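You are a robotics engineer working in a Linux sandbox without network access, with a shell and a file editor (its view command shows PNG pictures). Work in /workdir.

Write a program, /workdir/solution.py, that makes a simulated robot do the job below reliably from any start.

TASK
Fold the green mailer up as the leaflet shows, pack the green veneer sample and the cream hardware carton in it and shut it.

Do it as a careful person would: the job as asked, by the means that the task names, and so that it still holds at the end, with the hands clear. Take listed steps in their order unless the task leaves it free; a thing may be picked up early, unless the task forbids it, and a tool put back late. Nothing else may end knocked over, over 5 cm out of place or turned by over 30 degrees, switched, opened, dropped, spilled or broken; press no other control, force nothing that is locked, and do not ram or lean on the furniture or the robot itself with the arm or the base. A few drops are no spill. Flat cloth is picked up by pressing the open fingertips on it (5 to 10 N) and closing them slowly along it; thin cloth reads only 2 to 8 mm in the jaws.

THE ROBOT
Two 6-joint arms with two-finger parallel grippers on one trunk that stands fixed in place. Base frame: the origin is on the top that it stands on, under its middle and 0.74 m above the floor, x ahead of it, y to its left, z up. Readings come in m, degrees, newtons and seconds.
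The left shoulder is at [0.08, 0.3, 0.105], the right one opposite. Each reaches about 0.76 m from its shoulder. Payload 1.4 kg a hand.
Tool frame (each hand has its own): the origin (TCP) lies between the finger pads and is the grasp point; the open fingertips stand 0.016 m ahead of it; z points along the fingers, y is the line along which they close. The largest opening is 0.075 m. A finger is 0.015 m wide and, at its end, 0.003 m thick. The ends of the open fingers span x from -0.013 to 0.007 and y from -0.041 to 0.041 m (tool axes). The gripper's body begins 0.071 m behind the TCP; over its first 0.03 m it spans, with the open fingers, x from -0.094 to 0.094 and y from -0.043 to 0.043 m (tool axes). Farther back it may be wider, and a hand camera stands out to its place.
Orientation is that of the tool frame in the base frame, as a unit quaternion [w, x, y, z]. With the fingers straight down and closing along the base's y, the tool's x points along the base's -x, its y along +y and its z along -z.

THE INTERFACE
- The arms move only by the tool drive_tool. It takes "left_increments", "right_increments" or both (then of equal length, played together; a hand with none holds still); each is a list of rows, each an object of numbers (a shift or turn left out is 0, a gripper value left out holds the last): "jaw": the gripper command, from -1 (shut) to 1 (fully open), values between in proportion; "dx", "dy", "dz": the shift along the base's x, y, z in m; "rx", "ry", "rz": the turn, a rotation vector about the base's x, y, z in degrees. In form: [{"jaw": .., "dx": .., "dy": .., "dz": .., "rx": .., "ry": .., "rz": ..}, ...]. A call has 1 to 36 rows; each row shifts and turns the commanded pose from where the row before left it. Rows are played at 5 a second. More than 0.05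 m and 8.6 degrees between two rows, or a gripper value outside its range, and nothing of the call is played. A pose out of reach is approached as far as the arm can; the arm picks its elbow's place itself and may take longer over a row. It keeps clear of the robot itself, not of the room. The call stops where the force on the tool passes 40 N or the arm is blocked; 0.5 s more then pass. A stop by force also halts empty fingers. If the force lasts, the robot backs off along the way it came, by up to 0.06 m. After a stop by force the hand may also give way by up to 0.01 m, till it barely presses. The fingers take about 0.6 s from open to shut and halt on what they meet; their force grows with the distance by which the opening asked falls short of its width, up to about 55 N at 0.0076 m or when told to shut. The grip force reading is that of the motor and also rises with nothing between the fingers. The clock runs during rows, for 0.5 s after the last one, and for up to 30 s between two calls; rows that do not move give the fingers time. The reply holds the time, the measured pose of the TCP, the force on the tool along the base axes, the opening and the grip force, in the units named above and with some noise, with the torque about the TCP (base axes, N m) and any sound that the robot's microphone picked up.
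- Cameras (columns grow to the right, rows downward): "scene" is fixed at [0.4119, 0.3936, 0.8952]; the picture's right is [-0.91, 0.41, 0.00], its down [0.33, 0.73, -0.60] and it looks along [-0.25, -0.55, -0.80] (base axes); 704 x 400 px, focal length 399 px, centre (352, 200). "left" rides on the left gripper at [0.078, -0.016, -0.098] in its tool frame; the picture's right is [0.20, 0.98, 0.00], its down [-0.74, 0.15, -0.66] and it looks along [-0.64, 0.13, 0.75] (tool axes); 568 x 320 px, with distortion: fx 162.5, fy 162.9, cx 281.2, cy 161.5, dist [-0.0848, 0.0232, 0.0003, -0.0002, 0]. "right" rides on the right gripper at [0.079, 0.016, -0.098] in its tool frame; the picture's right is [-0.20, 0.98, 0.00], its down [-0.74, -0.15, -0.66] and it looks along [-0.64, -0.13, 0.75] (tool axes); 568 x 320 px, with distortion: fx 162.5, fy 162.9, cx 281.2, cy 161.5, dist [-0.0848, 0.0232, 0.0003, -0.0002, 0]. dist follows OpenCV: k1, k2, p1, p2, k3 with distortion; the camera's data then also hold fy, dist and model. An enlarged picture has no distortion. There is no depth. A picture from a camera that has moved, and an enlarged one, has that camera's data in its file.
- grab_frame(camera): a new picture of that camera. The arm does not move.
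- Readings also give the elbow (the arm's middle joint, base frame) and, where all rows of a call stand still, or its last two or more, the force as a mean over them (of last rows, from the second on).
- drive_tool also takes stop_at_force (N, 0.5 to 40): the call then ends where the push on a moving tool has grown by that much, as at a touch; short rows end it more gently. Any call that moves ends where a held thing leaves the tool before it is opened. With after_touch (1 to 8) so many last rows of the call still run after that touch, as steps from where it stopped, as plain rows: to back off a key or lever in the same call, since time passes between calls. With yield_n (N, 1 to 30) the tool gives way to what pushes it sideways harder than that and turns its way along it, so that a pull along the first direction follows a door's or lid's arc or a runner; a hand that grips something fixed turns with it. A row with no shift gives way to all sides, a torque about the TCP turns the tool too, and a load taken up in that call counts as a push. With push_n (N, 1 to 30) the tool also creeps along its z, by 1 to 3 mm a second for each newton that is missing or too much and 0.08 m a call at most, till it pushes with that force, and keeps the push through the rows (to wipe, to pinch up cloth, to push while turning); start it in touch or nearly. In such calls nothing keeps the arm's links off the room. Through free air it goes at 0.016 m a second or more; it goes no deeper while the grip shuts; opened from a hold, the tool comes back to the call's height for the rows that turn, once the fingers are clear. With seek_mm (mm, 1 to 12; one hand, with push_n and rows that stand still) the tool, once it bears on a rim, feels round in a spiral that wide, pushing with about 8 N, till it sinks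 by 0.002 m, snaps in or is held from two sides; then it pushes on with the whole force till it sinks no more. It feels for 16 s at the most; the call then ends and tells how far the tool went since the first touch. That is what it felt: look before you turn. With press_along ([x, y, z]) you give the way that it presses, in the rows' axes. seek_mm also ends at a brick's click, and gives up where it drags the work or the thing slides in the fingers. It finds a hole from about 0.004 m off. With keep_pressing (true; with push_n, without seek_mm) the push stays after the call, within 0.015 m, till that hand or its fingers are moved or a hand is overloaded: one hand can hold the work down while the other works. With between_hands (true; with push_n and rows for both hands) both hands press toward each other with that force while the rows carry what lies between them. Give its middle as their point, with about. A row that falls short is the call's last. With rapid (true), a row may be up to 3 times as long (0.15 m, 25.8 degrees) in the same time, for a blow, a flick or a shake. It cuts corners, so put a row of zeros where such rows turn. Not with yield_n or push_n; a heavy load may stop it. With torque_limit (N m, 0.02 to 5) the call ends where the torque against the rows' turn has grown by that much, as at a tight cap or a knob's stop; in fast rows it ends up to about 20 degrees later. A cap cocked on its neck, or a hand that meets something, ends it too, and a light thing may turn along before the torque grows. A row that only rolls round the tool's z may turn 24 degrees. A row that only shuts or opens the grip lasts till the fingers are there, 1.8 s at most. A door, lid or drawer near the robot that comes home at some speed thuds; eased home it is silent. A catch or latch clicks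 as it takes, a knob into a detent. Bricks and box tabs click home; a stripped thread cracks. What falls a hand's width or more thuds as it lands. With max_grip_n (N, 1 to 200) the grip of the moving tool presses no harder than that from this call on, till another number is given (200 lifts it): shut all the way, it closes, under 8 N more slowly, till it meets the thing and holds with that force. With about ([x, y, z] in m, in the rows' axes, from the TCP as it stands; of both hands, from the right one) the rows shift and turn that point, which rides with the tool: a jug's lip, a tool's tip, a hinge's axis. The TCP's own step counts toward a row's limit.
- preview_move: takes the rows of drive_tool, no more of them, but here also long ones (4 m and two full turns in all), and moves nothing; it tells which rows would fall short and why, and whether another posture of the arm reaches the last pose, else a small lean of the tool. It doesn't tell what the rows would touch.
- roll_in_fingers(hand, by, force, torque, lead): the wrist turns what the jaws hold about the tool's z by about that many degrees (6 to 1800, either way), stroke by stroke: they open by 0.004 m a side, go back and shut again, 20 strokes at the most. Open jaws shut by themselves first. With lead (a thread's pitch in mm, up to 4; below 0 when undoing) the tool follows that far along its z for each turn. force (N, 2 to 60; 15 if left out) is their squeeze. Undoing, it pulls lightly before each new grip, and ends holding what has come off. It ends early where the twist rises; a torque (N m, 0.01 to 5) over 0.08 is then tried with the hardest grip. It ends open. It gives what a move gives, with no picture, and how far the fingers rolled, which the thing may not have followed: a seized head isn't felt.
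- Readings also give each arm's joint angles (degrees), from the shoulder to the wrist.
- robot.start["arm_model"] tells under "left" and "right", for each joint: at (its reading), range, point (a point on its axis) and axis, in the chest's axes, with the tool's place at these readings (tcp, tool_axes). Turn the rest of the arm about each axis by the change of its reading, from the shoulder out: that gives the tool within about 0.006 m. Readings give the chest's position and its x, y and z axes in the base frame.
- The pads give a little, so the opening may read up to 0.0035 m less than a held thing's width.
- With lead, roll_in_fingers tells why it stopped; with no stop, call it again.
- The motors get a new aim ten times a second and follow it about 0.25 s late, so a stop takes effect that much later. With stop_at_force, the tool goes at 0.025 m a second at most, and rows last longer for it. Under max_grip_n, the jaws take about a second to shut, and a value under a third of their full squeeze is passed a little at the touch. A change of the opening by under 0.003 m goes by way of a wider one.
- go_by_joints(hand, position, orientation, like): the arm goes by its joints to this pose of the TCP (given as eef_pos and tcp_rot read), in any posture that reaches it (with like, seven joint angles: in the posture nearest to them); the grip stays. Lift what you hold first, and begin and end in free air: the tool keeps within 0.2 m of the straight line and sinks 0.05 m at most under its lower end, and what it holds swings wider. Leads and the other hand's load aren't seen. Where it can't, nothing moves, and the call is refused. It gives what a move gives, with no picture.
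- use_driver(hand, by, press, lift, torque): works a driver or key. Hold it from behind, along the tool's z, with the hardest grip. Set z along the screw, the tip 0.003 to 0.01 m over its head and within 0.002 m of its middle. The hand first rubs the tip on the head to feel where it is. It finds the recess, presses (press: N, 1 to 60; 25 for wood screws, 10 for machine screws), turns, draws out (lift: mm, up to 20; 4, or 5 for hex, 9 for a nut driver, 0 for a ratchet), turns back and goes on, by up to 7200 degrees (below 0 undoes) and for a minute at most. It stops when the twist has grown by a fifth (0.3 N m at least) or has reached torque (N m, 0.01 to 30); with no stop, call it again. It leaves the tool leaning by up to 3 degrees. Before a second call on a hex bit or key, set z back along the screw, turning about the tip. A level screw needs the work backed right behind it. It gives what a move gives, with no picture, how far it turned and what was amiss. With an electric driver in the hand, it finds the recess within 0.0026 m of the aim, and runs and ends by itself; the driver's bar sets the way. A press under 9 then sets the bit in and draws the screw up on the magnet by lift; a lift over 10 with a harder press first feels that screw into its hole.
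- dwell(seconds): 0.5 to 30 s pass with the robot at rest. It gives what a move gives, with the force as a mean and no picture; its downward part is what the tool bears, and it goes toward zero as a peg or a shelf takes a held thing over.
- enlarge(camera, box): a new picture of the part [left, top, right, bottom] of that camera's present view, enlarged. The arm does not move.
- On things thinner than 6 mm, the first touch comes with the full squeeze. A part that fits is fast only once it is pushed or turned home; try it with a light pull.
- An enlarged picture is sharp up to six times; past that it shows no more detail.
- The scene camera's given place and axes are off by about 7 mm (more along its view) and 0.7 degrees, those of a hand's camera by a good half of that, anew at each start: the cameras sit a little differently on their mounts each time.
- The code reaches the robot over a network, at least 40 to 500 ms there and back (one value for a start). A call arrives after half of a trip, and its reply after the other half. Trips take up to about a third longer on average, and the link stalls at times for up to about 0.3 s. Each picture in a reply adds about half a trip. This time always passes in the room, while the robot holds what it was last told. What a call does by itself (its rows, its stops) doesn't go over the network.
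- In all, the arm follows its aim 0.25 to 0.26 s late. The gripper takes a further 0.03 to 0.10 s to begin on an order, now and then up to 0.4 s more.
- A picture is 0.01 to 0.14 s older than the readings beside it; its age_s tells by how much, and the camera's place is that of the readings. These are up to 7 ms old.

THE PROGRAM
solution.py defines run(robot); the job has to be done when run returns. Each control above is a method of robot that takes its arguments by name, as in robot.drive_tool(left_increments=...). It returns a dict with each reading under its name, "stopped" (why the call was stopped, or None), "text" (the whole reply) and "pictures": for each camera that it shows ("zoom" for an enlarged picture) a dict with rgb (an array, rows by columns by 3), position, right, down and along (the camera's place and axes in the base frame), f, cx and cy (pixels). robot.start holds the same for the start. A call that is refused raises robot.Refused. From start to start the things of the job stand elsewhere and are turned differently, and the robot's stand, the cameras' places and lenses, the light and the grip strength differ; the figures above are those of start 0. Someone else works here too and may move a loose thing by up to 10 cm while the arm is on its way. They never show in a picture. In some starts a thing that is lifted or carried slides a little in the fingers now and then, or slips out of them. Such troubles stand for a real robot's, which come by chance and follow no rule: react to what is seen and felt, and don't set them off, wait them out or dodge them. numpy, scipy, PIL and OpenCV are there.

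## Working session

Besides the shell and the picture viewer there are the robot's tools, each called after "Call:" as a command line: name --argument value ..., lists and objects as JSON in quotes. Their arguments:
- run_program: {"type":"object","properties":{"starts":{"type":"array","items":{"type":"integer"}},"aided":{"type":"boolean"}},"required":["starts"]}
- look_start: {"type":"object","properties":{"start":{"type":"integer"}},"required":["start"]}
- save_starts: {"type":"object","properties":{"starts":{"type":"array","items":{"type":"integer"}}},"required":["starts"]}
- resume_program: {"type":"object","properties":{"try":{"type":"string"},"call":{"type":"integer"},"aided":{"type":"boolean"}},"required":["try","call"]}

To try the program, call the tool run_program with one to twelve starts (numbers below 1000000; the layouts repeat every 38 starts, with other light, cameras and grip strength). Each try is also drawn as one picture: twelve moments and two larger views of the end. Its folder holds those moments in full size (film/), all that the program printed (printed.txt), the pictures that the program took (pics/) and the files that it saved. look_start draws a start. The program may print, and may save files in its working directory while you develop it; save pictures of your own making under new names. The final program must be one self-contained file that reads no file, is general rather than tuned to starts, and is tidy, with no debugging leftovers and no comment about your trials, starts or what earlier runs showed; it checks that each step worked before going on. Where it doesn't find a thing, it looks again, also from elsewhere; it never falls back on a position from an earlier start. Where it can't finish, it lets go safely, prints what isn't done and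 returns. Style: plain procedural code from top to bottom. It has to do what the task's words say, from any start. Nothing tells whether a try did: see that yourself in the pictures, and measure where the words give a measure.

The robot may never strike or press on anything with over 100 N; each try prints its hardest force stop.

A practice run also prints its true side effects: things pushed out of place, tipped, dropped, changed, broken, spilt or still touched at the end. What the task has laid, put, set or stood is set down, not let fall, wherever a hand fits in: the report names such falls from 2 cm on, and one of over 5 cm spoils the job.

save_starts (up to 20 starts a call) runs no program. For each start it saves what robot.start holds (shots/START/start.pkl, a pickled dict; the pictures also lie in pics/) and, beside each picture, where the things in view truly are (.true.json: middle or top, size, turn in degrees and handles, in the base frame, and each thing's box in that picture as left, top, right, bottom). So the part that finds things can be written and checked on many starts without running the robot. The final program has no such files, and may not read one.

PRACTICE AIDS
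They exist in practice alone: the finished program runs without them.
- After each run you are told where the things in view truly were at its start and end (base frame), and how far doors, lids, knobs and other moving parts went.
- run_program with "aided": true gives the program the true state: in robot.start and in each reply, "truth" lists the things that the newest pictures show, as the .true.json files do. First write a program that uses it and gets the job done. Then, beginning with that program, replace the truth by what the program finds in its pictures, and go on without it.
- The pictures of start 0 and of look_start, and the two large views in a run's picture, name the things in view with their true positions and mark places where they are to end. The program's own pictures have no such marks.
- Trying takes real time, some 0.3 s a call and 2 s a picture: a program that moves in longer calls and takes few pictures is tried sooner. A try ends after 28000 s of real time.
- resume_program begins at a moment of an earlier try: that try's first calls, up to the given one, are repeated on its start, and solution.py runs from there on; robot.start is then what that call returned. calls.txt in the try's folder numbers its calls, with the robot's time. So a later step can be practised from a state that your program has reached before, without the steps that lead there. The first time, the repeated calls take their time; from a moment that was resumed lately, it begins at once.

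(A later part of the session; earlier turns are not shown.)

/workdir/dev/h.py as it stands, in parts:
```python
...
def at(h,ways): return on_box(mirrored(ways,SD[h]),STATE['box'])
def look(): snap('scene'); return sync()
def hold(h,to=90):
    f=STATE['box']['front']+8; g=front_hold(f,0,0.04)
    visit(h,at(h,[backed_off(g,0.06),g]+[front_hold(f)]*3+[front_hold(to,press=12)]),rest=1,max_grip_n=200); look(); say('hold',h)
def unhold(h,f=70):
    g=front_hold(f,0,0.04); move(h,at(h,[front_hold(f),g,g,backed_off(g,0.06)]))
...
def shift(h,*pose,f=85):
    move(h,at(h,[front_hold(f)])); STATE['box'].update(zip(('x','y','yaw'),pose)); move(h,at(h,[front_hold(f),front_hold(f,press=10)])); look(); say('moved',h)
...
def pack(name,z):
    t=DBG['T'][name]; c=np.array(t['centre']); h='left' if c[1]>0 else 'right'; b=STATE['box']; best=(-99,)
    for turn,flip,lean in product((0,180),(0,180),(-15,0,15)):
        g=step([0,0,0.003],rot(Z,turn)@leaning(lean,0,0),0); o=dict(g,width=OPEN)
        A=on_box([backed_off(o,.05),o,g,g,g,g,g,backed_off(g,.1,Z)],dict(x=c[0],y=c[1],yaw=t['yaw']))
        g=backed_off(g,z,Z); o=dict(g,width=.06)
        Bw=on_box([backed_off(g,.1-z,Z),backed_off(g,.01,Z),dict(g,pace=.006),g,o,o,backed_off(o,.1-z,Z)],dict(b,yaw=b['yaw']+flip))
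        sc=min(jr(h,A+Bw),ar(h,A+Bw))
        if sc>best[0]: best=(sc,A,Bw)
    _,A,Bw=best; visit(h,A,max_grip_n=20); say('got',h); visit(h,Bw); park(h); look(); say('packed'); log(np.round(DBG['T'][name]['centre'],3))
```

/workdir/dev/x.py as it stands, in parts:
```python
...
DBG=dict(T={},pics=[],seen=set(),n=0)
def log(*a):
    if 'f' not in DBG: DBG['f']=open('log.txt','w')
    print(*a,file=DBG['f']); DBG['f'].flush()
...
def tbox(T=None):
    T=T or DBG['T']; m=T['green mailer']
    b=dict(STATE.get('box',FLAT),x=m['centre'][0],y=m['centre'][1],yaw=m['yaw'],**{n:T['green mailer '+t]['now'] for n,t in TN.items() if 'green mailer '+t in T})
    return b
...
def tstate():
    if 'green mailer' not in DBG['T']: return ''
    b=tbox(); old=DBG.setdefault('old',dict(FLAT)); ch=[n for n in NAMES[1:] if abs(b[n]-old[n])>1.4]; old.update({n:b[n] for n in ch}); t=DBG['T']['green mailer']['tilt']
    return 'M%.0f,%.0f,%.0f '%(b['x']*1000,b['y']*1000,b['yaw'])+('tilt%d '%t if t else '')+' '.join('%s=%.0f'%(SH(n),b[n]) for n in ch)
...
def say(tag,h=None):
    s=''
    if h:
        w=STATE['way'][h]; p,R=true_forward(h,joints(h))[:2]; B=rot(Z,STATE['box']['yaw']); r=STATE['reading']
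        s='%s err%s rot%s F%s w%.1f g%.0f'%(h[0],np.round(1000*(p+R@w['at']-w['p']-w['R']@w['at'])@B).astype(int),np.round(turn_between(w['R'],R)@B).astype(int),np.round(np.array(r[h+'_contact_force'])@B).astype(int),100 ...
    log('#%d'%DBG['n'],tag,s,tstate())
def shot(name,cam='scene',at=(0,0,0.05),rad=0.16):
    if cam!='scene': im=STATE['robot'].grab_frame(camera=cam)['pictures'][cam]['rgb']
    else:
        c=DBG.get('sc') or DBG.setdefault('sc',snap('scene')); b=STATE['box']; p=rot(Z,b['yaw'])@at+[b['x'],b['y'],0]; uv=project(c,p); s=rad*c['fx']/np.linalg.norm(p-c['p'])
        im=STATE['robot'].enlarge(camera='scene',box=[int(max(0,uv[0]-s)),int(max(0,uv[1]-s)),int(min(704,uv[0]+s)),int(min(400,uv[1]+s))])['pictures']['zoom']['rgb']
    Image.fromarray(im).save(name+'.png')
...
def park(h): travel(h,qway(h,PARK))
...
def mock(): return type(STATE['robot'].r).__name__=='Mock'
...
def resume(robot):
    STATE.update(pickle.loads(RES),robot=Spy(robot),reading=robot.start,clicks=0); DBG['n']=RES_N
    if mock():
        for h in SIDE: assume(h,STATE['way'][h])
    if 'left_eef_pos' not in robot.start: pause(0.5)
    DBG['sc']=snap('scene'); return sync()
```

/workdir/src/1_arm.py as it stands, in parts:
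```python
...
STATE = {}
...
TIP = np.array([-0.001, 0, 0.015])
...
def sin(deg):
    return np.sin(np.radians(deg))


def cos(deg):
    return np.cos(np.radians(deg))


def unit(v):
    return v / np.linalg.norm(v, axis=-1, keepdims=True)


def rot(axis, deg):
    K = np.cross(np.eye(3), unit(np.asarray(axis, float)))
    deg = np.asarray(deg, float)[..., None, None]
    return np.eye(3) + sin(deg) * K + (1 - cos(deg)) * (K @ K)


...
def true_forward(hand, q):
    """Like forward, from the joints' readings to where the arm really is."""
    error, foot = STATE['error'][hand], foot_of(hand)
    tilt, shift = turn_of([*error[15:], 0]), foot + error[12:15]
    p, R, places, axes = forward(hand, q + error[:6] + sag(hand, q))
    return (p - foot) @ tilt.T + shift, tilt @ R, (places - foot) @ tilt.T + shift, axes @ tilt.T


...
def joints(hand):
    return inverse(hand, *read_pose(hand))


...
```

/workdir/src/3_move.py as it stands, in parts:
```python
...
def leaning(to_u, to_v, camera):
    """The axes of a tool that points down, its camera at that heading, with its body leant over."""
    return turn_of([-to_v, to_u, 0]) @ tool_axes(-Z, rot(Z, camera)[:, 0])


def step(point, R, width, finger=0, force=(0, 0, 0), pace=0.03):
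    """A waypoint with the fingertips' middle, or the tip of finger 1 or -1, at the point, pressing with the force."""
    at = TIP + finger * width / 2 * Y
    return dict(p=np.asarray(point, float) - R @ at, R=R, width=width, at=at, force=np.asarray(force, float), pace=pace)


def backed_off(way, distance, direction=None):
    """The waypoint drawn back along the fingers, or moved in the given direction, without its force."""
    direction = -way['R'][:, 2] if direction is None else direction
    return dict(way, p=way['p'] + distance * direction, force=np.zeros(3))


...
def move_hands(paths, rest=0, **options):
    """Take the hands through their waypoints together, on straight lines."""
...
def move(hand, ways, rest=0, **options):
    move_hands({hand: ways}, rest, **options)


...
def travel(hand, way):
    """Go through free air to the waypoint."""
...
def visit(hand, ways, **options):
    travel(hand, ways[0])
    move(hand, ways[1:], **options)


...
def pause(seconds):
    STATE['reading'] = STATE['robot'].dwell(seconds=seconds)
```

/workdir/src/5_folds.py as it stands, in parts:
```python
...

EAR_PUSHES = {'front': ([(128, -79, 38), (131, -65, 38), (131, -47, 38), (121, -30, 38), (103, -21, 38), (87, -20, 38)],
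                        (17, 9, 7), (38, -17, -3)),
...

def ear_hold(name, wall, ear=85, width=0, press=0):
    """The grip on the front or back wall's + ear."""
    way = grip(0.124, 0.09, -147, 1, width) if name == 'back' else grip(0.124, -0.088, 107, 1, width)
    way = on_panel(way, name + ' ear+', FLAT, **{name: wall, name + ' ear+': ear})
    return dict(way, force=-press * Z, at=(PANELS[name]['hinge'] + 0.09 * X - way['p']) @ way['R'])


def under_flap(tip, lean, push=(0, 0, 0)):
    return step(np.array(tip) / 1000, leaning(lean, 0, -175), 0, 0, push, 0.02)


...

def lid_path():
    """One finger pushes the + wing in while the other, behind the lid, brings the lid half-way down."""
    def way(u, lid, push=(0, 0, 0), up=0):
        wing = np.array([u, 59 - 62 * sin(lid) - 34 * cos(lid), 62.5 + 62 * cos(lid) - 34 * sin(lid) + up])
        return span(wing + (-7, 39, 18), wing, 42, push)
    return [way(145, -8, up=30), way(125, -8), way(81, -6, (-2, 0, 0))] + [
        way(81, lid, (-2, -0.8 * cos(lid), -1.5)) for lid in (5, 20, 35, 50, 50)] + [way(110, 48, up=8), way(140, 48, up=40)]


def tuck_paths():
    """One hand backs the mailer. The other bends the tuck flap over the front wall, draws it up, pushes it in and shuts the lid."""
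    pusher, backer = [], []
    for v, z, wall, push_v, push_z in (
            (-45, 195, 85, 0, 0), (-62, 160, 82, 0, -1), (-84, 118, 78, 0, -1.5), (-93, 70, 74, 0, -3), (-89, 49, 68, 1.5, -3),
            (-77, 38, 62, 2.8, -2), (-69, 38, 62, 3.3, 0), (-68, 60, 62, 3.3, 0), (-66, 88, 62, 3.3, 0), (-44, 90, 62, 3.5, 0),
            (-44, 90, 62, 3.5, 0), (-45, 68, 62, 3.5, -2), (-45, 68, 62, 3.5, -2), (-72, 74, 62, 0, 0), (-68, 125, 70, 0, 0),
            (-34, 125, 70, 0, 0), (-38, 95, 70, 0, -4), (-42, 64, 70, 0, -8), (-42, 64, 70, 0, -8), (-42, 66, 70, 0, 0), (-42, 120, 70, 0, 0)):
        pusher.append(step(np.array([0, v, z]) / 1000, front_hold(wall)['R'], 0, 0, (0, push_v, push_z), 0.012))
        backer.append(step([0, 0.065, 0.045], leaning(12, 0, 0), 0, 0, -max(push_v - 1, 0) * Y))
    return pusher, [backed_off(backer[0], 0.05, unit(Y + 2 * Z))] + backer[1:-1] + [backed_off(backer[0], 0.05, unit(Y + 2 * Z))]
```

Call:
resume_program --try "044_start26" --call 209 --aided true

```text
start 26: the program ran to its end; ended at 595 s after 70 calls; force stops 0; side effects: none; picture: runs/046_start26/film.png
truly, at the start (base frame, m): green mailer middle [0.246, -0.018, 0.002], turned 49.0 degrees; green veneer sample middle [0.312, -0.277, 0.008], turned -155.0 degrees; green mailer inside top [0.243, -0.016, 0.003], turned 49.0 degrees; cream hardware carton middle [0.254, 0.339, 0.009], turned 5.0 degrees; green mailer right inner wall middle [0.373, 0.131, 0.002], turned to 0.0 degrees (shut 90.0, open 0.0); green mailer right wall top middle [0.352, 0.105, 0.002], turned to 0.0 degrees (shut 90.0, open 0.0); green mailer left front ear middle [0.233, -0.165, 0.002], turned to -0.0 degrees (shut 90.0, open 0.0); green mailer right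 back ear middle [0.259, 0.128, 0.002], turned to 0.0 degrees (shut 90.0, open 0.0); green mailer right outer wall middle [0.33, 0.08, 0.002], turned to -0.0 degrees (shut 90.0, open 0.0); green mailer front wall middle [0.312, -0.075, 0.002], turned to 0.0 degrees (shut 90.0, open 0.0); green mailer right lid wing middle [0.186, 0.177, 0.002], turned to 0.0 degrees (shut 90.0, open 0.0); green mailer right front ear middle [0.389, 0.017, 0.002], turned to -0.0 degrees (shut 90.0, open 0.0); green mailer left outer wall middle [0.162, -0.116, 0.002], turned to -0.0 degrees (shut 90.0, open 0.0); green mailer left wall top middle [0.14, -0.142, 0.002], turned to 0.0 degrees (shut 90.0, open 0.0); green mailer left inner wall middle [0.118, -0.167, 0.002], turned to 0.0 degrees (shut 90.0, open 0.0); green mailer back wall middle [0.18, 0.038, 0.002], turned to -0.0 degrees (shut 90.0, open 0.0)
truly, at the end (base frame, m): green mailer middle [0.218, 0.065, 0.002], turned -83.0 degrees; green veneer sample middle [0.226, 0.039, 0.011], turned -80.0 degrees; green mailer inside top [0.222, 0.066, 0.003], turned -83.0 degrees; cream hardware carton middle [0.255, 0.344, 0.009], turned 4.0 degrees; green mailer left lid wing middle [0.26, 0.18, 0.118], turned to 8.5 degrees (shut 90.0, open 0.0); green mailer right lid wing middle [0.266, -0.024, 0.118], turned to 71.5 degrees (shut 90.0, open 0.0); green mailer right wall top middle [0.229, -0.029, 0.062], turned to 93.0 degrees (shut 90.0, open 0.0); green mailer left wall top middle [0.207, 0.16, 0.062], turned to 94.1 degrees (shut 90.0, open 0.0); green mailer left back ear middle [0.239, 0.163, 0.031], turned to 89.5 degrees (shut 90.0, open 0.0); green mailer right outer wall middle [0.23, -0.033, 0.032], turned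 to 89.5 degrees (shut 90.0, open 0.0); green mailer right inner wall middle [0.229, -0.026, 0.032], turned to 86.3 degrees (shut 90.0, open 0.0); green mailer left outer wall middle [0.207, 0.163, 0.032], turned to 89.5 degrees (shut 90.0, open 0.0); green mailer left inner wall middle [0.207, 0.156, 0.032], turned to 85.2 degrees (shut 90.0, open 0.0); green mailer lid middle [0.276, 0.072, 0.117], turned to 1.5 degrees (shut 90.0, open 0.0); green mailer left front ear middle [0.174, 0.156, 0.032], turned to 89.5 degrees (shut 90.0, open 0.0); green mailer tuck flap middle [0.276, 0.072, 0.199], turned to -0.8 degrees (shut 90.0, open 0.0)
truly, parts that move: green mailer right inner wall turns from 90 (shut) to 0 (open) degrees: 0 at the start, 0 to 86.3 on the way, 86.3 at the end; green mailer right wall top turns from 90 (shut) to 0 (open) degrees: 0 at the start, 0 to 93.8 on the way, 93 at the end; green mailer left front ear turns from 90 (shut) to 0 (open) degrees: -0 at the start, -0 to 89.5 on the way, 89.5 at the end; green mailer right back ear turns from 90 (shut) to 0 (open) degrees: 0 at the start, 0 to 0 on the way, 0 at the end; green mailer right outer wall turns from 90 (shut) to 0 (open) degrees: -0 at the start, -0 to 89.6 on the way, 89.5 at the end; green mailer front wall turns from 90 (shut) to 0 (open) degrees: 0 at the start, 0 to 91.2 on the way, 86.8 at the end; green mailer right lid wing turns from 90 (shut) to 0 (open) degrees: 0 at the start, -0.5 to 138.7 on the way, 71.5 at the end; green mailer right front ear turns from 90 (shut) to 0 (open) degrees: -0 at the start, -0 to -0 on the way, -0 at the end
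```

```bash
cd /workdir && ./lg
```

```text
== 046_start26
#213 hold r err[-1 5 -1] rot[0 0 0] F[0 3 11] w2.0 g60 M252,18,-74 tilt1 F=88 B=87 o+=90 t+=94 i+=86 fe+=90 be+=90 o-=39 fe-=83 be-=81 w-=26
#216 moved r err[0 -1 -2] rot[0 0 1] F[-2 0 7] w2.0 g60 M255,-1,-103 
#219 flat M255,-1,-103 B=85 L=-2 be-=79 w-=5
#222 6 [-104 -7 92] [-109 -73 64] w71.7 g0 [0 -1 0] o90 t2 i1 F88 B85
#225 shut [-90 -16 13] [-99 -16 12] w8.7 g60 [2 -1 1] o90 t72 i108 F88 B85
 ! 229 heard: click, click
#230 seated l err[0 -2 -1] rot[-1 0 0] F[0 0 0] w29.9 g0 M255,-2,-103 o-=90 t-=94 i-=85 fe-=90 be-=90
#233 moved r err[1 1 -2] rot[0 0 -1] F[0 1 8] w2.0 g60 M255,0,-92 
#236 wing l err[3 5 8] rot[1 -1 0] F[0 -1 -1] w0.0 g46 M255,0,-92 w-=1
#238 off M255,0,-92 w-=5
#244 hold l err[-1 2 0] rot[0 0 0] F[1 3 11] w2.0 g60 M262,-1,-91 tilt4 F=91
#247 wing r err[-2 1 4] rot[1 1 0] F[0 -1 -1] w0.0 g46 M261,-1,-92 F=87 w+=139
#249 off M261,-1,-92 B=88 w+=72
#256 got r err[1 -2 -5] rot[-1 0 0] F[0 0 0] w51.7 g18 M261,-1,-92 
#260 packed M260,22,-96 
[0.261 -0.005 0.011]
 ! 262 heard: thud
#262 got l err[0 -1 -2] rot[0 0 0] F[-1 -1 -1] w48.3 g0 M260,22,-96 
 ! 263 stopped in row 3 (left hand): the held thing left the tool; the commanded pose is now the measured one
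#269 packed M262,20,-94 w+=66
[0.255 0.344 0.009]
#270 all in M262,20,-94 
#274 wings r err[-3 -4 4] rot[1 1 1] F[1 -1 -1] w43.3 g0 M259,40,-94 L=0 w+=80
#276 lid r err[3 -5 -8] rot[-2 -1 1] F[2 0 1] w43.3 g0 M239,59,-93 L=7 w+=84
#279 off M218,65,-83 L=2 w+=72 w-=8
```

```bash
cd /workdir
python3 - <<'E'
s=open('src/5_folds.py').read()
i=s.index("EAR_PUSHES = "); j=s.index("def ear_hold")
s=s[:i]+'''def sweep(tips, first, last, force):
    """Shut fingers go behind a + flap and push it round through the tips (u, v, z, flap's angle), leaning as they go."""
    tips, first, last = np.array(tips, float), np.array(first), np.array(last)
    ways = [step(tip[:3] / 1000, leaning(*first + (last - first) * tip[3] / tips[-1, 3]), 0, 0,
                 force * (tip[3] > 0) * np.array([-sin(tip[3]), -np.sign(tips[0, 1]) * cos(tip[3]), 0]), 0.02) for tip in tips]
    return [backed_off(ways[0], 0.04)] + ways + [ways[-1], backed_off(ways[4], 0), backed_off(ways[3], 0.012, X), backed_off(ways[3], 0.06)]


def ear_path(wall):
    if wall == 'front':
        return sweep([(128, -79, 38, 0), (131, -65, 38, 0), (131, -47, 38, 30), (121, -30, 38, 60), (103, -21, 38, 90),
                      (87, -20, 38, 120)], (17, 9, 7), (38, -17, -3), 1.5)
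    return sweep([(128, 98, 16, 0), (131, 82, 16, 0), (132, 58, 24, 30), (124, 40, 30, 60), (103, 31, 35, 90),
                  (82, 32, 36, 120)], (41, 6, -112), (56, -22, -129), 1.5)


def wing_path():
    return sweep([(140, 84, 117, 0), (129, 78, 117, 0), (128, 27, 117, 30), (113, 10, 117, 60), (88, 8, 117, 90),
                  (60, 22, 117, 125), (45, 50, 117, 165)], (45, 8, -175), (42, -28, -150), 3)


'''+s[j:]
open('src/5_folds.py','w').write(s)
s=open('dev/h.py').read()
s=s.replace("max_grip_n=20); say('got',h);","max_grip_n=30); say('got',h);").replace("f=STATE['box']['front']+8;","f=min(88,STATE['box']['front']+8);")
s+='''def wing(h):
    ways=at(h,wing_path()); visit(h,ways[:-3]); look(); say('wing',h); move(h,ways[-3:]); look(); say('off')
'''
open('dev/h.py','w').write(s)
E
cat > dev/x4.py <<'E'
def main(robot):
    resume(robot); unhold('right',88); park('right'); park('left'); look()
    pack('green veneer sample',.003); pack('cream hardware carton',.019); shot('b')
    hold('right',88); shift('right',.25,0,-94,f=88); wing('left'); unhold('right',88); park('right'); look(); hold('left',88); shift('left',.25,0,-86,f=88); wing('right'); shot('a')
E
./rs 46 233; ./mo 26 dev/res.py dev/h.py dev/x4.py
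```

```text
mock: sim 86 s, 31 calls, cpu 1.7 s
```

Call:
resume_program --try "046_start26" --call 233 --aided true

```text
start 26: the program ran to its end; ended at 592 s after 44 calls; force stops 0; side effects: sample box front is still touched; picture: runs/047_start26/film.png
truly, at the start (base frame, m): green mailer middle [0.246, -0.018, 0.002], turned 49.0 degrees; green veneer sample middle [0.312, -0.277, 0.008], turned -155.0 degrees; green mailer inside top [0.243, -0.016, 0.003], turned 49.0 degrees; cream hardware carton middle [0.254, 0.339, 0.009], turned 5.0 degrees; green mailer right inner wall middle [0.373, 0.131, 0.002], turned to 0.0 degrees (shut 90.0, open 0.0); green mailer right wall top middle [0.352, 0.105, 0.002], turned to 0.0 degrees (shut 90.0, open 0.0); green mailer left front ear middle [0.233, -0.165, 0.002], turned to -0.0 degrees (shut 90.0, open 0.0); green mailer right back ear middle [0.259, 0.128, 0.002], turned to 0.0 degrees (shut 90.0, open 0.0); green mailer right outer wall middle [0.33, 0.08, 0.002], turned to -0.0 degrees (shut 90.0, open 0.0); green mailer front wall middle [0.312, -0.075, 0.002], turned to 0.0 degrees (shut 90.0, open 0.0); green mailer right lid wing middle [0.186, 0.177, 0.002], turned to 0.0 degrees (shut 90.0, open 0.0); green mailer right front ear middle [0.389, 0.017, 0.002], turned to -0.0 degrees (shut 90.0, open 0.0); green mailer left outer wall middle [0.162, -0.116, 0.002], turned to -0.0 degrees (shut 90.0, open 0.0); green mailer left wall top middle [0.14, -0.142, 0.002], turned to 0.0 degrees (shut 90.0, open 0.0); green mailer left inner wall middle [0.118, -0.167, 0.002], turned to 0.0 degrees (shut 90.0, open 0.0); green mailer back wall middle [0.18, 0.038, 0.002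], turned to -0.0 degrees (shut 90.0, open 0.0)
truly, at the end (base frame, m): green mailer middle [0.253, -0.001, 0.002], turned -86.0 degrees; green veneer sample middle [0.252, -0.002, 0.011], turned -87.0 degrees; green mailer inside top [0.257, 0.0, 0.003], turned -86.0 degrees; cream hardware carton middle [0.25, -0.005, 0.028], turned -87.0 degrees; green mailer front wall middle [0.195, -0.004, 0.032], turned to 87.3 degrees (shut 90.0, open 0.0); green mailer left front ear middle [0.214, 0.092, 0.032], turned to 89.5 degrees (shut 90.0, open 0.0); green mailer left inner wall middle [0.247, 0.091, 0.032], turned to 85.0 degrees (shut 90.0, open 0.0); green mailer left outer wall middle [0.246, 0.098, 0.032], turned to 89.5 degrees (shut 90.0, open 0.0); green mailer left wall top middle [0.247, 0.094, 0.062], turned to 94.3 degrees (shut 90.0, open 0.0); green mailer right lid wing middle [0.303, -0.085, 0.12], turned to 88.4 degrees (shut 90.0, open 0.0); green mailer left back ear middle [0.281, 0.096, 0.033], turned to 89.5 degrees (shut 90.0, open 0.0); green mailer back wall middle [0.312, 0.003, 0.032], turned to 85.0 degrees (shut 90.0, open 0.0); green mailer right wall top middle [0.259, -0.096, 0.062], turned to 93.2 degrees (shut 90.0, open 0.0); green mailer right inner wall middle [0.258, -0.092, 0.032], turned to 86.1 degrees (shut 90.0, open 0.0); green mailer right outer wall middle [0.259, -0.099, 0.032], turned to 89.5 degrees (shut 90.0, open 0.0); green mailer lid middle [0.319, 0.004, 0.117], turned to -0.3 degrees (shut 90.0, open 0.0)
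truly, parts that move: green mailer right inner wall turns from 90 (shut) to 0 (open) degrees: 0 at the start, 0 to 86.1 on the way, 86.1 at the end; green mailer right wall top turns from 90 (shut) to 0 (open) degrees: 0 at the start, 0 to 93.8 on the way, 93.2 at the end; green mailer left front ear turns from 90 (shut) to 0 (open) degrees: -0 at the start, -0 to 89.5 on the way, 89.5 at the end; green mailer right back ear turns from 90 (shut) to 0 (open) degrees: 0 at the start, 0 to 89.5 on the way, 89.5 at the end; green mailer right outer wall turns from 90 (shut) to 0 (open) degrees: -0 at the start, -0 to 89.6 on the way, 89.5 at the end; green mailer front wall turns from 90 (shut) to 0 (open) degrees: 0 at the start, 0 to 91.1 on the way, 87.3 at the end; green mailer right lid wing turns from 90 (shut) to 0 (open) degrees: 0 at the start, -0.5 to 168 on the way, 88.4 at the end; green mailer right front ear turns from 90 (shut) to 0 (open) degrees: -0 at the start, -0 to -0 on the way, -0 at the end
```

```bash
cd /workdir && ./lg
```

```text
== 047_start26
#240 got r err[1 -2 -4] rot[-1 0 0] F[0 -1 -2] w51.5 g30 M255,0,-92 F=88 B=85 o+=90 t+=93 i+=86 fe+=90 be+=90 o-=90 t-=94 i-=85 fe-=90 be-=90 w-=5
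#244 packed M255,0,-92 
[0.254 -0.001 0.011]
#246 got l err[0 -1 -2] rot[0 0 0] F[0 -1 -2] w47.6 g29 M255,0,-92 
#250 packed M255,0,-92 
[0.252 -0.004 0.028]
#254 hold r err[3 -1 -1] rot[0 0 0] F[2 0 13] w2.0 g60 M256,0,-92 
#257 moved r err[1 1 0] rot[0 0 0] F[-4 1 12] w2.0 g60 M253,1,-94 
#260 wing l err[-3 14 9] rot[2 -1 2] F[-1 0 0] w0.0 g26 M253,1,-94 L=-5 w-=-9
#262 off M253,1,-94 w-=4
#268 hold l err[-1 -2 1] rot[0 0 0] F[0 -1 15] w2.0 g60 M253,0,-94 L=-1
#271 moved l err[0 0 1] rot[0 0 0] F[3 1 11] w2.0 g60 M252,-1,-87 
#274 wing r err[2 8 5] rot[1 0 -2] F[0 -1 0] w0.0 g42 M253,-1,-86 L=-5 w+=168
#276 off M253,-1,-86 L=-0 w+=88
```

```bash
cd /workdir
python3 - <<'E'
s=open('src/5_folds.py').read()
i=s.index("def wing_path"); j=s.index("def ear_hold")
s=s[:i]+'''def wing_path():
    return sweep([(140, 90, 120, 0), (112, 86, 120, 0), (110, 35, 120, 25), (100, 23, 120, 65), (84, 23, 120, 95),
                  (63, 33, 120, 130), (48, 52, 120, 165)], (45, -8, -175), (42, -28, -150), 3)


'''+s[j:]
i=s.index("def lid_path")
s=s[:i]+'''def tuck_paths():
    """One hand backs the mailer. The other bends the tuck flap over the front wall, draws it up, pushes it in and shuts the lid."""
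    pusher, backer = [], []
    for v, z, lean, push_v, push_z in (
            (100, 235, 0, 0, 0), (95, 208, 0, 0, 0), (50, 210, 0, -1, -0.7), (0, 200, -3, -1, -1), (-52, 166, -6, -0.7, -1),
            (-84, 114, -12, 0, -1.5), (-91, 70, -16, 0, -3), (-88, 49, -22, 1.5, -3),
            (-77, 38, -28, 2.8, -2), (-69, 38, -28, 3.3, 0), (-68, 60, -28, 3.3, 0), (-66, 88, -28, 3.3, 0), (-45, 90, -28, 3.5, 0),
            (-46, 68, -28, 3.5, -2), (-72, 74, -28, 0, 0), (-68, 125, -20, 0, 0),
            (-34, 125, -20, 0, 0), (-38, 95, -20, 0, -4), (-42, 64, -20, 0, -8), (-42, 66, -20, 0, 0), (-42, 120, -20, 0, 0)):
        out = 35 + max(0, z - 120) / 5
        pusher.append(step(np.array([5, v, z]) / 1000, rot(X, -lean) @ leaning(out, 0, 0), 0, 0, (0, push_v, push_z), 0.015))
        backer.append(step([0, 0.065, 0.045], leaning(12, 0, 0), 0, 0, -max(push_v - 1, 0) * Y))
    return pusher, backer


'''
open('src/5_folds.py','w').write(s)
E
cat >> dev/h.py <<'E'
def lt(h,tag=''):
    look(); b=tbox(); B=rot(Z,b['yaw']); p,R=true_forward(h,joints(h))[:2]
    log('#%d'%DBG['n'],tag,np.round(1000*(p+R@TIP-[b['x'],b['y'],0])@B).astype(int),np.round(np.array(STATE['reading'][h+'_contact_force'])@B).astype(int),tstate())
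E
cat > dev/x4.py <<'E'
def main(robot):
    resume(robot); wing('left'); unhold('right',88); park('right'); look(); hold('left',88); shift('left',.25,0,-86,f=88); wing('right'); unhold('left',88); park('left'); look()
    assert mock() or min(STATE['box']['wing+'],STATE['box']['wing-'])>80
    P,K=tuck_paths(); P,K=at('right',P),at('left',K); travel('right',P[0])
    for i in range(1,len(P)):
        if i==7: visit('left',[backed_off(K[0],.05,unit(X+2*Z)),K[0]])
        move_hands({'right':P[i:i+1],'left':K[i:i+1]} if i>=7 else {'right':P[i:i+1]}); lt('right',i)
        if i in(6,11,13): shot('a%d'%i,rad=.13)
    move('left',[backed_off(K[0],.05,unit(X+2*Z))]); park('left'); park('right'); pause(20); shot('b',rad=.13); say('end')
E
./rs 47 257; ./mo 26 dev/res.py dev/h.py dev/x4.py
```

```text
mock: sim 114 s, 43 calls, cpu 1.6 s
```

Call:
resume_program --try "047_start26" --call 257 --aided true

```text
start 26: the program ran to its end; ended at 598 s after 23 calls; force stops 0; side effects: none; picture: runs/048_start26/film.png
truly, at the start (base frame, m): green mailer middle [0.246, -0.018, 0.002], turned 49.0 degrees; green veneer sample middle [0.312, -0.277, 0.008], turned -155.0 degrees; green mailer inside top [0.243, -0.016, 0.003], turned 49.0 degrees; cream hardware carton middle [0.254, 0.339, 0.009], turned 5.0 degrees; green mailer right inner wall middle [0.373, 0.131, 0.002], turned to 0.0 degrees (shut 90.0, open 0.0); green mailer right wall top middle [0.352, 0.105, 0.002], turned to 0.0 degrees (shut 90.0, open 0.0); green mailer left front ear middle [0.233, -0.165, 0.002], turned to -0.0 degrees (shut 90.0, open 0.0); green mailer right back ear middle [0.259, 0.128, 0.002], turned to 0.0 degrees (shut 90.0, open 0.0); green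 mailer right outer wall middle [0.33, 0.08, 0.002], turned to -0.0 degrees (shut 90.0, open 0.0); green mailer front wall middle [0.312, -0.075, 0.002], turned to 0.0 degrees (shut 90.0, open 0.0); green mailer right lid wing middle [0.186, 0.177, 0.002], turned to 0.0 degrees (shut 90.0, open 0.0); green mailer right front ear middle [0.389, 0.017, 0.002], turned to -0.0 degrees (shut 90.0, open 0.0); green mailer left outer wall middle [0.162, -0.116, 0.002], turned to -0.0 degrees (shut 90.0, open 0.0); green mailer left wall top middle [0.14, -0.142, 0.002], turned to 0.0 degrees (shut 90.0, open 0.0); green mailer left inner wall middle [0.118, -0.167, 0.002], turned to 0.0 degrees (shut 90.0, open 0.0); green mailer back wall middle [0.18, 0.038, 0.002], turned to -0.0 degrees (shut 90.0, open 0.0)
truly, at the end (base frame, m): green mailer middle [0.247, 0.002, 0.002], turned -86.0 degrees; green veneer sample middle [0.246, 0.001, 0.011], turned -87.0 degrees; green mailer inside top [0.251, 0.002, 0.003], turned -86.0 degrees; cream hardware carton middle [0.244, -0.002, 0.028], turned -87.0 degrees; green mailer right lid wing middle [0.298, -0.103, 0.118], turned to 22.7 degrees (shut 90.0, open 0.0); green mailer right wall top middle [0.253, -0.093, 0.062], turned to 93.1 degrees (shut 90.0, open 0.0); green mailer right outer wall middle [0.254, -0.096, 0.032], turned to 89.6 degrees (shut 90.0, open 0.0); green mailer right inner wall middle [0.253, -0.089, 0.032], turned to 86.3 degrees (shut 90.0, open 0.0); green mailer tuck flap middle [0.295, 0.005, 0.199], turned to -0.7 degrees (shut 90.0, open 0.0); green mailer lid middle [0.299, 0.005, 0.117], turned to 1.8 degrees (shut 90.0, open 0.0); green mailer back wall middle [0.303, 0.006, 0.032],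 turned to 91.2 degrees (shut 90.0, open 0.0); green mailer front wall middle [0.19, -0.002, 0.032], turned to 88.6 degrees (shut 90.0, open 0.0); green mailer left lid wing middle [0.271, 0.092, 0.117], turned to 86.8 degrees (shut 90.0, open 0.0); green mailer left wall top middle [0.241, 0.097, 0.062], turned to 94.1 degrees (shut 90.0, open 0.0); green mailer left inner wall middle [0.241, 0.093, 0.032], turned to 85.2 degrees (shut 90.0, open 0.0); green mailer left front ear middle [0.209, 0.095, 0.031], turned to 89.5 degrees (shut 90.0, open 0.0)
truly, parts that move: green mailer right inner wall turns from 90 (shut) to 0 (open) degrees: 0 at the start, 0 to 86.3 on the way, 86.3 at the end; green mailer right wall top turns from 90 (shut) to 0 (open) degrees: 0 at the start, 0 to 93.4 on the way, 93.1 at the end; green mailer left front ear turns from 90 (shut) to 0 (open) degrees: -0 at the start, -0 to 89.5 on the way, 89.5 at the end; green mailer right back ear turns from 90 (shut) to 0 (open) degrees: 0 at the start, 0 to 0 on the way, 0 at the end; green mailer right outer wall turns from 90 (shut) to 0 (open) degrees: -0 at the start, -0 to 89.6 on the way, 89.6 at the end; green mailer front wall turns from 90 (shut) to 0 (open) degrees: 0 at the start, 0 to 88.6 on the way, 88.6 at the end; green mailer right lid wing turns from 90 (shut) to 0 (open) degrees: 0 at the start, -0.4 to 49.2 on the way, 22.7 at the end; green mailer right front ear turns from 90 (shut) to 0 (open) degrees: -0 at the start, -0 to 89.5 on the way, 89.5 at the end
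```

```bash
cd /workdir && ./lg
```

```text
== 048_start26
#261 wing l err[-5 9 2] rot[1 1 2] F[-2 -1 2] w0.0 g26 M254,-1,-95 F=88 B=85 L=-6 o+=90 t+=93 i+=86 fe+=90 be+=90 o-=90 t-=94 i-=85 fe-=90 be-=90 w-=166
#263 off M254,-1,-95 L=-0 w-=87
#269 hold l err[-1 -3 0] rot[0 0 0] F[0 0 14] w2.0 g60 M255,-1,-95 
#272 moved l err[0 -2 0] rot[0 0 -1] F[3 0 10] w2.0 g60 M250,-2,-87 
#275 wing r err[13 24 11] rot[4 -1 -5] F[4 1 1] w0.0 g42 M250,5,-84 B=91 L=8 w+=49
#277 off M247,2,-86 L=2 w+=23
Traceback (most recent call last):
 File "solution.py", line 906, in run
 try: main(robot)
 File "solution.py", line 986, in main
 assert mock() or min(STATE['box']['wing+'],STATE['box']['wing-'])>80
AssertionError
```

```bash
cd /workdir && python3 - <<'E'
s=open('src/5_folds.py').read()
i=s.index("def wing_path"); j=s.index("def ear_hold")
s=s[:i]+'''def wing_path():
    return sweep([(140, 84, 112, 0), (126, 78, 110, 0), (123, 28, 110, 30), (108, 15, 110, 60), (86, 14, 112, 90),
                  (62, 27, 115, 125), (47, 52, 117, 165)], (45, 10, -175), (42, -28, -150), 3)


'''+s[j:]
open('src/5_folds.py','w').write(s)
E
./mo 26 dev/res.py dev/h.py dev/x4.py
```

```text
mock: sim 116 s, 43 calls, cpu 1.7 s
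```

Call:
resume_program --try "047_start26" --call 257 --aided true

```text
start 26: the program ran to its end; ended at 599 s after 23 calls; force stops 0; side effects: none; picture: runs/049_start26/film.png
truly, at the start (base frame, m): green mailer middle [0.246, -0.018, 0.002], turned 49.0 degrees; green veneer sample middle [0.312, -0.277, 0.008], turned -155.0 degrees; green mailer inside top [0.243, -0.016, 0.003], turned 49.0 degrees; cream hardware carton middle [0.254, 0.339, 0.009], turned 5.0 degrees; green mailer right inner wall middle [0.373, 0.131, 0.002], turned to 0.0 degrees (shut 90.0, open 0.0); green mailer right wall top middle [0.352, 0.105, 0.002], turned to 0.0 degrees (shut 90.0, open 0.0); green mailer left front ear middle [0.233, -0.165, 0.002], turned to -0.0 degrees (shut 90.0, open 0.0); green mailer right back ear middle [0.259, 0.128, 0.002], turned to 0.0 degrees (shut 90.0, open 0.0); green mailer right outer wall middle [0.33, 0.08, 0.002], turned to -0.0 degrees (shut 90.0, open 0.0); green mailer front wall middle [0.312, -0.075, 0.002], turned to 0.0 degrees (shut 90.0, open 0.0); green mailer right lid wing middle [0.186, 0.177, 0.002], turned to 0.0 degrees (shut 90.0, open 0.0); green mailer right front ear middle [0.389, 0.017, 0.002], turned to -0.0 degrees (shut 90.0, open 0.0); green mailer left outer wall middle [0.162, -0.116, 0.002], turned to -0.0 degrees (shut 90.0, open 0.0); green mailer left wall top middle [0.14, -0.142, 0.002], turned to 0.0 degrees (shut 90.0, open 0.0); green mailer left inner wall middle [0.118, -0.167, 0.002], turned to 0.0 degrees (shut 90.0, open 0.0); green mailer back wall middle [0.18, 0.038, 0.002], turned to -0.0 degrees (shut 90.0, open 0.0)
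truly, at the end (base frame, m): green mailer middle [0.252, -0.002, 0.002], turned -86.0 degrees; green veneer sample middle [0.251, -0.003, 0.011], turned -87.0 degrees; green mailer inside top [0.256, -0.001, 0.003], turned -86.0 degrees; cream hardware carton middle [0.249, -0.006, 0.028], turned -87.0 degrees; green mailer right lid wing middle [0.301, -0.086, 0.12], turned to 89.0 degrees (shut 90.0, open 0.0); green mailer right wall top middle [0.258, -0.097, 0.062], turned to 93.3 degrees (shut 90.0, open 0.0); green mailer right outer wall middle [0.258, -0.1, 0.032], turned to 89.5 degrees (shut 90.0, open 0.0); green mailer lid middle [0.318, 0.002, 0.117], turned to -0.1 degrees (shut 90.0, open 0.0); green mailer tuck flap middle [0.326, 0.003, 0.198], turned to -1.0 degrees (shut 90.0, open 0.0); green mailer back wall middle [0.311, 0.002, 0.032], turned to 85.0 degrees (shut 90.0, open 0.0); green mailer front wall middle [0.194, -0.005, 0.032], turned to 87.6 degrees (shut 90.0, open 0.0); green mailer left lid wing middle [0.309, 0.111, 0.118], turned to 6.3 degrees (shut 90.0, open 0.0); green mailer left wall top middle [0.246, 0.093, 0.062], turned to 94.4 degrees (shut 90.0, open 0.0); green mailer left inner wall middle [0.246, 0.09, 0.032], turned to 84.9 degrees (shut 90.0, open 0.0); green mailer left back ear middle [0.28, 0.095, 0.033], turned to 89.5 degrees (shut 90.0, open 0.0); green mailer left outer wall middle [0.246, 0.097, 0.032], turned to 89.5 degrees (shut 90.0, open 0.0)
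truly, parts that move: green mailer right inner wall turns from 90 (shut) to 0 (open) degrees: 0 at the start, 0 to 86 on the way, 86 at the end; green mailer right wall top turns from 90 (shut) to 0 (open) degrees: 0 at the start, 0 to 93.4 on the way, 93.3 at the end; green mailer left front ear turns from 90 (shut) to 0 (open) degrees: -0 at the start, -0 to -0 on the way, -0 at the end; green mailer right back ear turns from 90 (shut) to 0 (open) degrees: 0 at the start, 0 to 0 on the way, 0 at the end; green mailer right outer wall turns from 90 (shut) to 0 (open) degrees: -0 at the start, -0 to 89.5 on the way, 89.5 at the end; green mailer front wall turns from 90 (shut) to 0 (open) degrees: 0 at the start, 0 to 87.8 on the way, 87.6 at the end; green mailer right lid wing turns from 90 (shut) to 0 (open) degrees: 0 at the start, -0.4 to 169.9 on the way, 89 at the end; green mailer right front ear turns from 90 (shut) to 0 (open) degrees: -0 at the start, -0 to 89.5 on the way, 89.5 at the end
```

```bash
cd /workdir && ./lg
```

```text
== 049_start26
#261 wing l err[-3 13 9] rot[2 0 2] F[0 -1 2] w0.0 g26 M253,1,-94 F=88 B=85 L=-6 o+=90 t+=93 i+=86 fe+=90 be+=90 o-=90 t-=94 i-=85 fe-=90 be-=90 w-=-8
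#263 off M253,1,-94 L=-2 w-=6
#269 hold l err[-1 -2 0] rot[0 0 0] F[0 -1 14] w2.0 g60 M254,0,-94 
#272 moved l err[1 -1 1] rot[0 0 -1] F[1 1 12] w2.0 g60 M252,-2,-87 
#275 wing r err[2 8 5] rot[1 0 -2] F[1 -1 0] w0.0 g43 M252,-2,-86 L=-5 w+=170
#277 off M252,-2,-86 L=-0 w+=89
Traceback (most recent call last):
 File "solution.py", line 906, in run
 try: main(robot)
 File "solution.py", line 986, in main
 assert mock() or min(STATE['box']['wing+'],STATE['box']['wing-'])>80
AssertionError
```

```bash
cd /workdir
python3 - <<'E'
s=open('src/5_folds.py').read()
i=s.index("def wing_path"); j=s.index("def ear_hold")
s=s[:i]+'''def wing_path():
    """A first stroke at the + wing's edge breaks its crease; the second, nearer the hinge, folds it right over."""
    first = [under_flap((150, 84, 120), 45), under_flap((126, 78, 110), 45)] + [under_flap((124, 24, 110), 45, (-1, -3, 0))] * 2
    return first + [under_flap((155, 35, 120), 45)] + sweep(
        [(140, 84, 120, 0), (112, 80, 118, 0), (111, 35, 118, 25), (101, 22, 118, 65), (84, 22, 118, 95),
         (63, 32, 118, 130), (48, 52, 118, 165)], (45, 0, -175), (42, -28, -150), 3)[1:]


'''+s[j:]
open('src/5_folds.py','w').write(s)
s=open('dev/x4.py').read()
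s=s.replace("wing('left'); unhold('right',88); park('right'); look(); hold('left',88); shift('left',.25,0,-86,f=88); wing('right');","visit('right',at('right',wing_path()[5:])); look(); say('wing');")
open('dev/x4.py','w').write(s)
E
./rs 48 277; ./mo 26 dev/res.py dev/h.py dev/x4.py
```

```text
mock: sim 89 s, 33 calls, cpu 1.9 s
```

Call:
resume_program --try "048_start26" --call 277 --aided true

```text
start 26: the program ran to its end; ended at 678 s after 58 calls; force stops 0; side effects: none; picture: runs/050_start26/film.png
truly, at the start (base frame, m): green mailer middle [0.246, -0.018, 0.002], turned 49.0 degrees; green veneer sample middle [0.312, -0.277, 0.008], turned -155.0 degrees; green mailer inside top [0.243, -0.016, 0.003], turned 49.0 degrees; cream hardware carton middle [0.254, 0.339, 0.009], turned 5.0 degrees; green mailer right inner wall middle [0.373, 0.131, 0.002], turned to 0.0 degrees (shut 90.0, open 0.0); green mailer right wall top middle [0.352, 0.105, 0.002], turned to 0.0 degrees (shut 90.0, open 0.0); green mailer left front ear middle [0.233, -0.165, 0.002], turned to -0.0 degrees (shut 90.0, open 0.0); green mailer right back ear middle [0.259, 0.128, 0.002], turned to 0.0 degrees (shut 90.0, open 0.0); green mailer right outer wall middle [0.33, 0.08, 0.002], turned to -0.0 degrees (shut 90.0, open 0.0); green mailer front wall middle [0.312, -0.075, 0.002], turned to 0.0 degrees (shut 90.0, open 0.0); green mailer right lid wing middle [0.186, 0.177, 0.002], turned to 0.0 degrees (shut 90.0, open 0.0); green mailer right front ear middle [0.389, 0.017, 0.002], turned to -0.0 degrees (shut 90.0, open 0.0); green mailer left outer wall middle [0.162, -0.116, 0.002], turned to -0.0 degrees (shut 90.0, open 0.0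); green mailer left wall top middle [0.14, -0.142, 0.002], turned to 0.0 degrees (shut 90.0, open 0.0); green mailer left inner wall middle [0.118, -0.167, 0.002], turned to 0.0 degrees (shut 90.0, open 0.0); green mailer back wall middle [0.18, 0.038, 0.002], turned to -0.0 degrees (shut 90.0, open 0.0)
truly, at the end (base frame, m): green mailer middle [0.249, 0.016, 0.002], turned -80.0 degrees; green mailer left wall top middle [0.233, 0.11, 0.062], turned to 93.5 degrees (shut 90.0, open 0.0); green mailer left lid wing middle [0.23, 0.102, 0.074], turned to 88.2 degrees (shut 90.0, open 0.0); green mailer left outer wall middle [0.232, 0.113, 0.032], turned to 89.6 degrees (shut 90.0, open 0.0); green mailer left inner wall middle [0.233, 0.106, 0.032], turned to 85.8 degrees (shut 90.0, open 0.0); green mailer right wall top middle [0.265, -0.078, 0.062], turned to 93.8 degrees (shut 90.0, open 0.0); green mailer right lid wing middle [0.26, -0.071, 0.074], turned to 88.2 degrees (shut 90.0, open 0.0); green mailer right outer wall middle [0.265, -0.081, 0.032], turned to 89.6 degrees (shut 90.0, open 0.0); green mailer right inner wall middle [0.264, -0.074, 0.032], turned to 85.5 degrees (shut 90.0, open 0.0); green mailer lid middle [0.258, 0.017, 0.093], turned to 55.6 degrees (shut 90.0, open 0.0); green mailer tuck flap middle [0.191, 0.006, 0.138], turned to -1.2 degrees (shut 90.0, open 0.0); green mailer back wall middle [0.304, 0.025, 0.032], turned to 91.2 degrees (shut 90.0, open 0.0); green mailer front wall middle [0.192, 0.006, 0.032], turned to 88.3 degrees (shut 90.0, open 0.0)
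truly, parts that move: green mailer right inner wall turns from 90 (shut) to 0 (open) degrees: 0 at the start, 0 to 86.5 on the way, 85.5 at the end; green mailer right wall top turns from 90 (shut) to 0 (open) degrees: 0 at the start, 0 to 95 on the way, 93.8 at the end; green mailer left front ear turns from 90 (shut) to 0 (open) degrees: -0 at the start, -0 to -0 on the way, -0 at the end; green mailer right back ear turns from 90 (shut) to 0 (open) degrees: 0 at the start, 0 to 0 on the way, 0 at the end; green mailer right outer wall turns from 90 (shut) to 0 (open) degrees: -0 at the start, -0 to 89.6 on the way, 89.6 at the end; green mailer front wall turns from 90 (shut) to 0 (open) degrees: 0 at the start, 0 to 88.6 on the way, 88.3 at the end; green mailer right lid wing turns from 90 (shut) to 0 (open) degrees: 0 at the start, -0.4 to 88.9 on the way, 88.2 at the end; green mailer right front ear turns from 90 (shut) to 0 (open) degrees: -0 at the start, -0 to 89.5 on the way, 89.5 at the end
```

```bash
cd /workdir && ./lg
```

```text
== 050_start26
#281 wing M248,2,-86 F=88 B=85 o+=90 t+=93 i+=86 fe+=90 be+=90 w+=84 o-=90 t-=94 i-=86 fe-=90 be-=90 w-=87
#287 1 [6 95 208] [0 3 2] M248,2,-86 
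#289 2 [6 50 210] [0 1 1] M247,2,-86 tilt2 L=11 T=3
#291 3 [5 0 200] [0 0 1] M247,2,-86 tilt6 B=91 L=15
#293 4 [3 -46 173] [1 1 4] M244,2,-86 tilt17 L=30
#295 5 [-4 -72 125] [-1 1 2] M244,2,-86 tilt17 L=61 t+=95 w+=88 w-=88
#297 6 [6 -87 71] [1 1 5] M244,2,-86 tilt17 L=88 T=1
#302 7 [-14 -55 70] [3 -4 12] M224,4,-74 
#304 8 [-12 -54 70] [1 -2 10] M238,13,-76 
#306 9 [-12 -54 70] [0 -4 6] M244,13,-79 
#308 10 [-2 -53 72] [-1 -1 0] M243,10,-77 
#310 11 [2 -50 97] [-1 0 0] M243,10,-77 L=74
#313 12 [10 -28 101] [0 0 0] M243,10,-77 L=69
#315 13 [12 -30 76] [0 1 2] M243,10,-77 L=84
#318 14 [0 -63 78] [1 0 0] M241,10,-78 
#320 15 [5 -62 125] [0 0 -2] M241,10,-78 L=64
#322 16 [11 -36 124] [0 0 0] M245,11,-77 L=59
#324 17 [18 -44 83] [-1 1 2] M245,11,-77 L=81
#326 18 [21 -48 66] [7 -6 21] M245,11,-77 L=88 T=-1
#328 19 [16 -43 71] [1 0 4] M249,16,-80 
#330 20 [15 -44 118] [1 1 0] M249,16,-80 L=63
#335 end M249,16,-80 L=56
```

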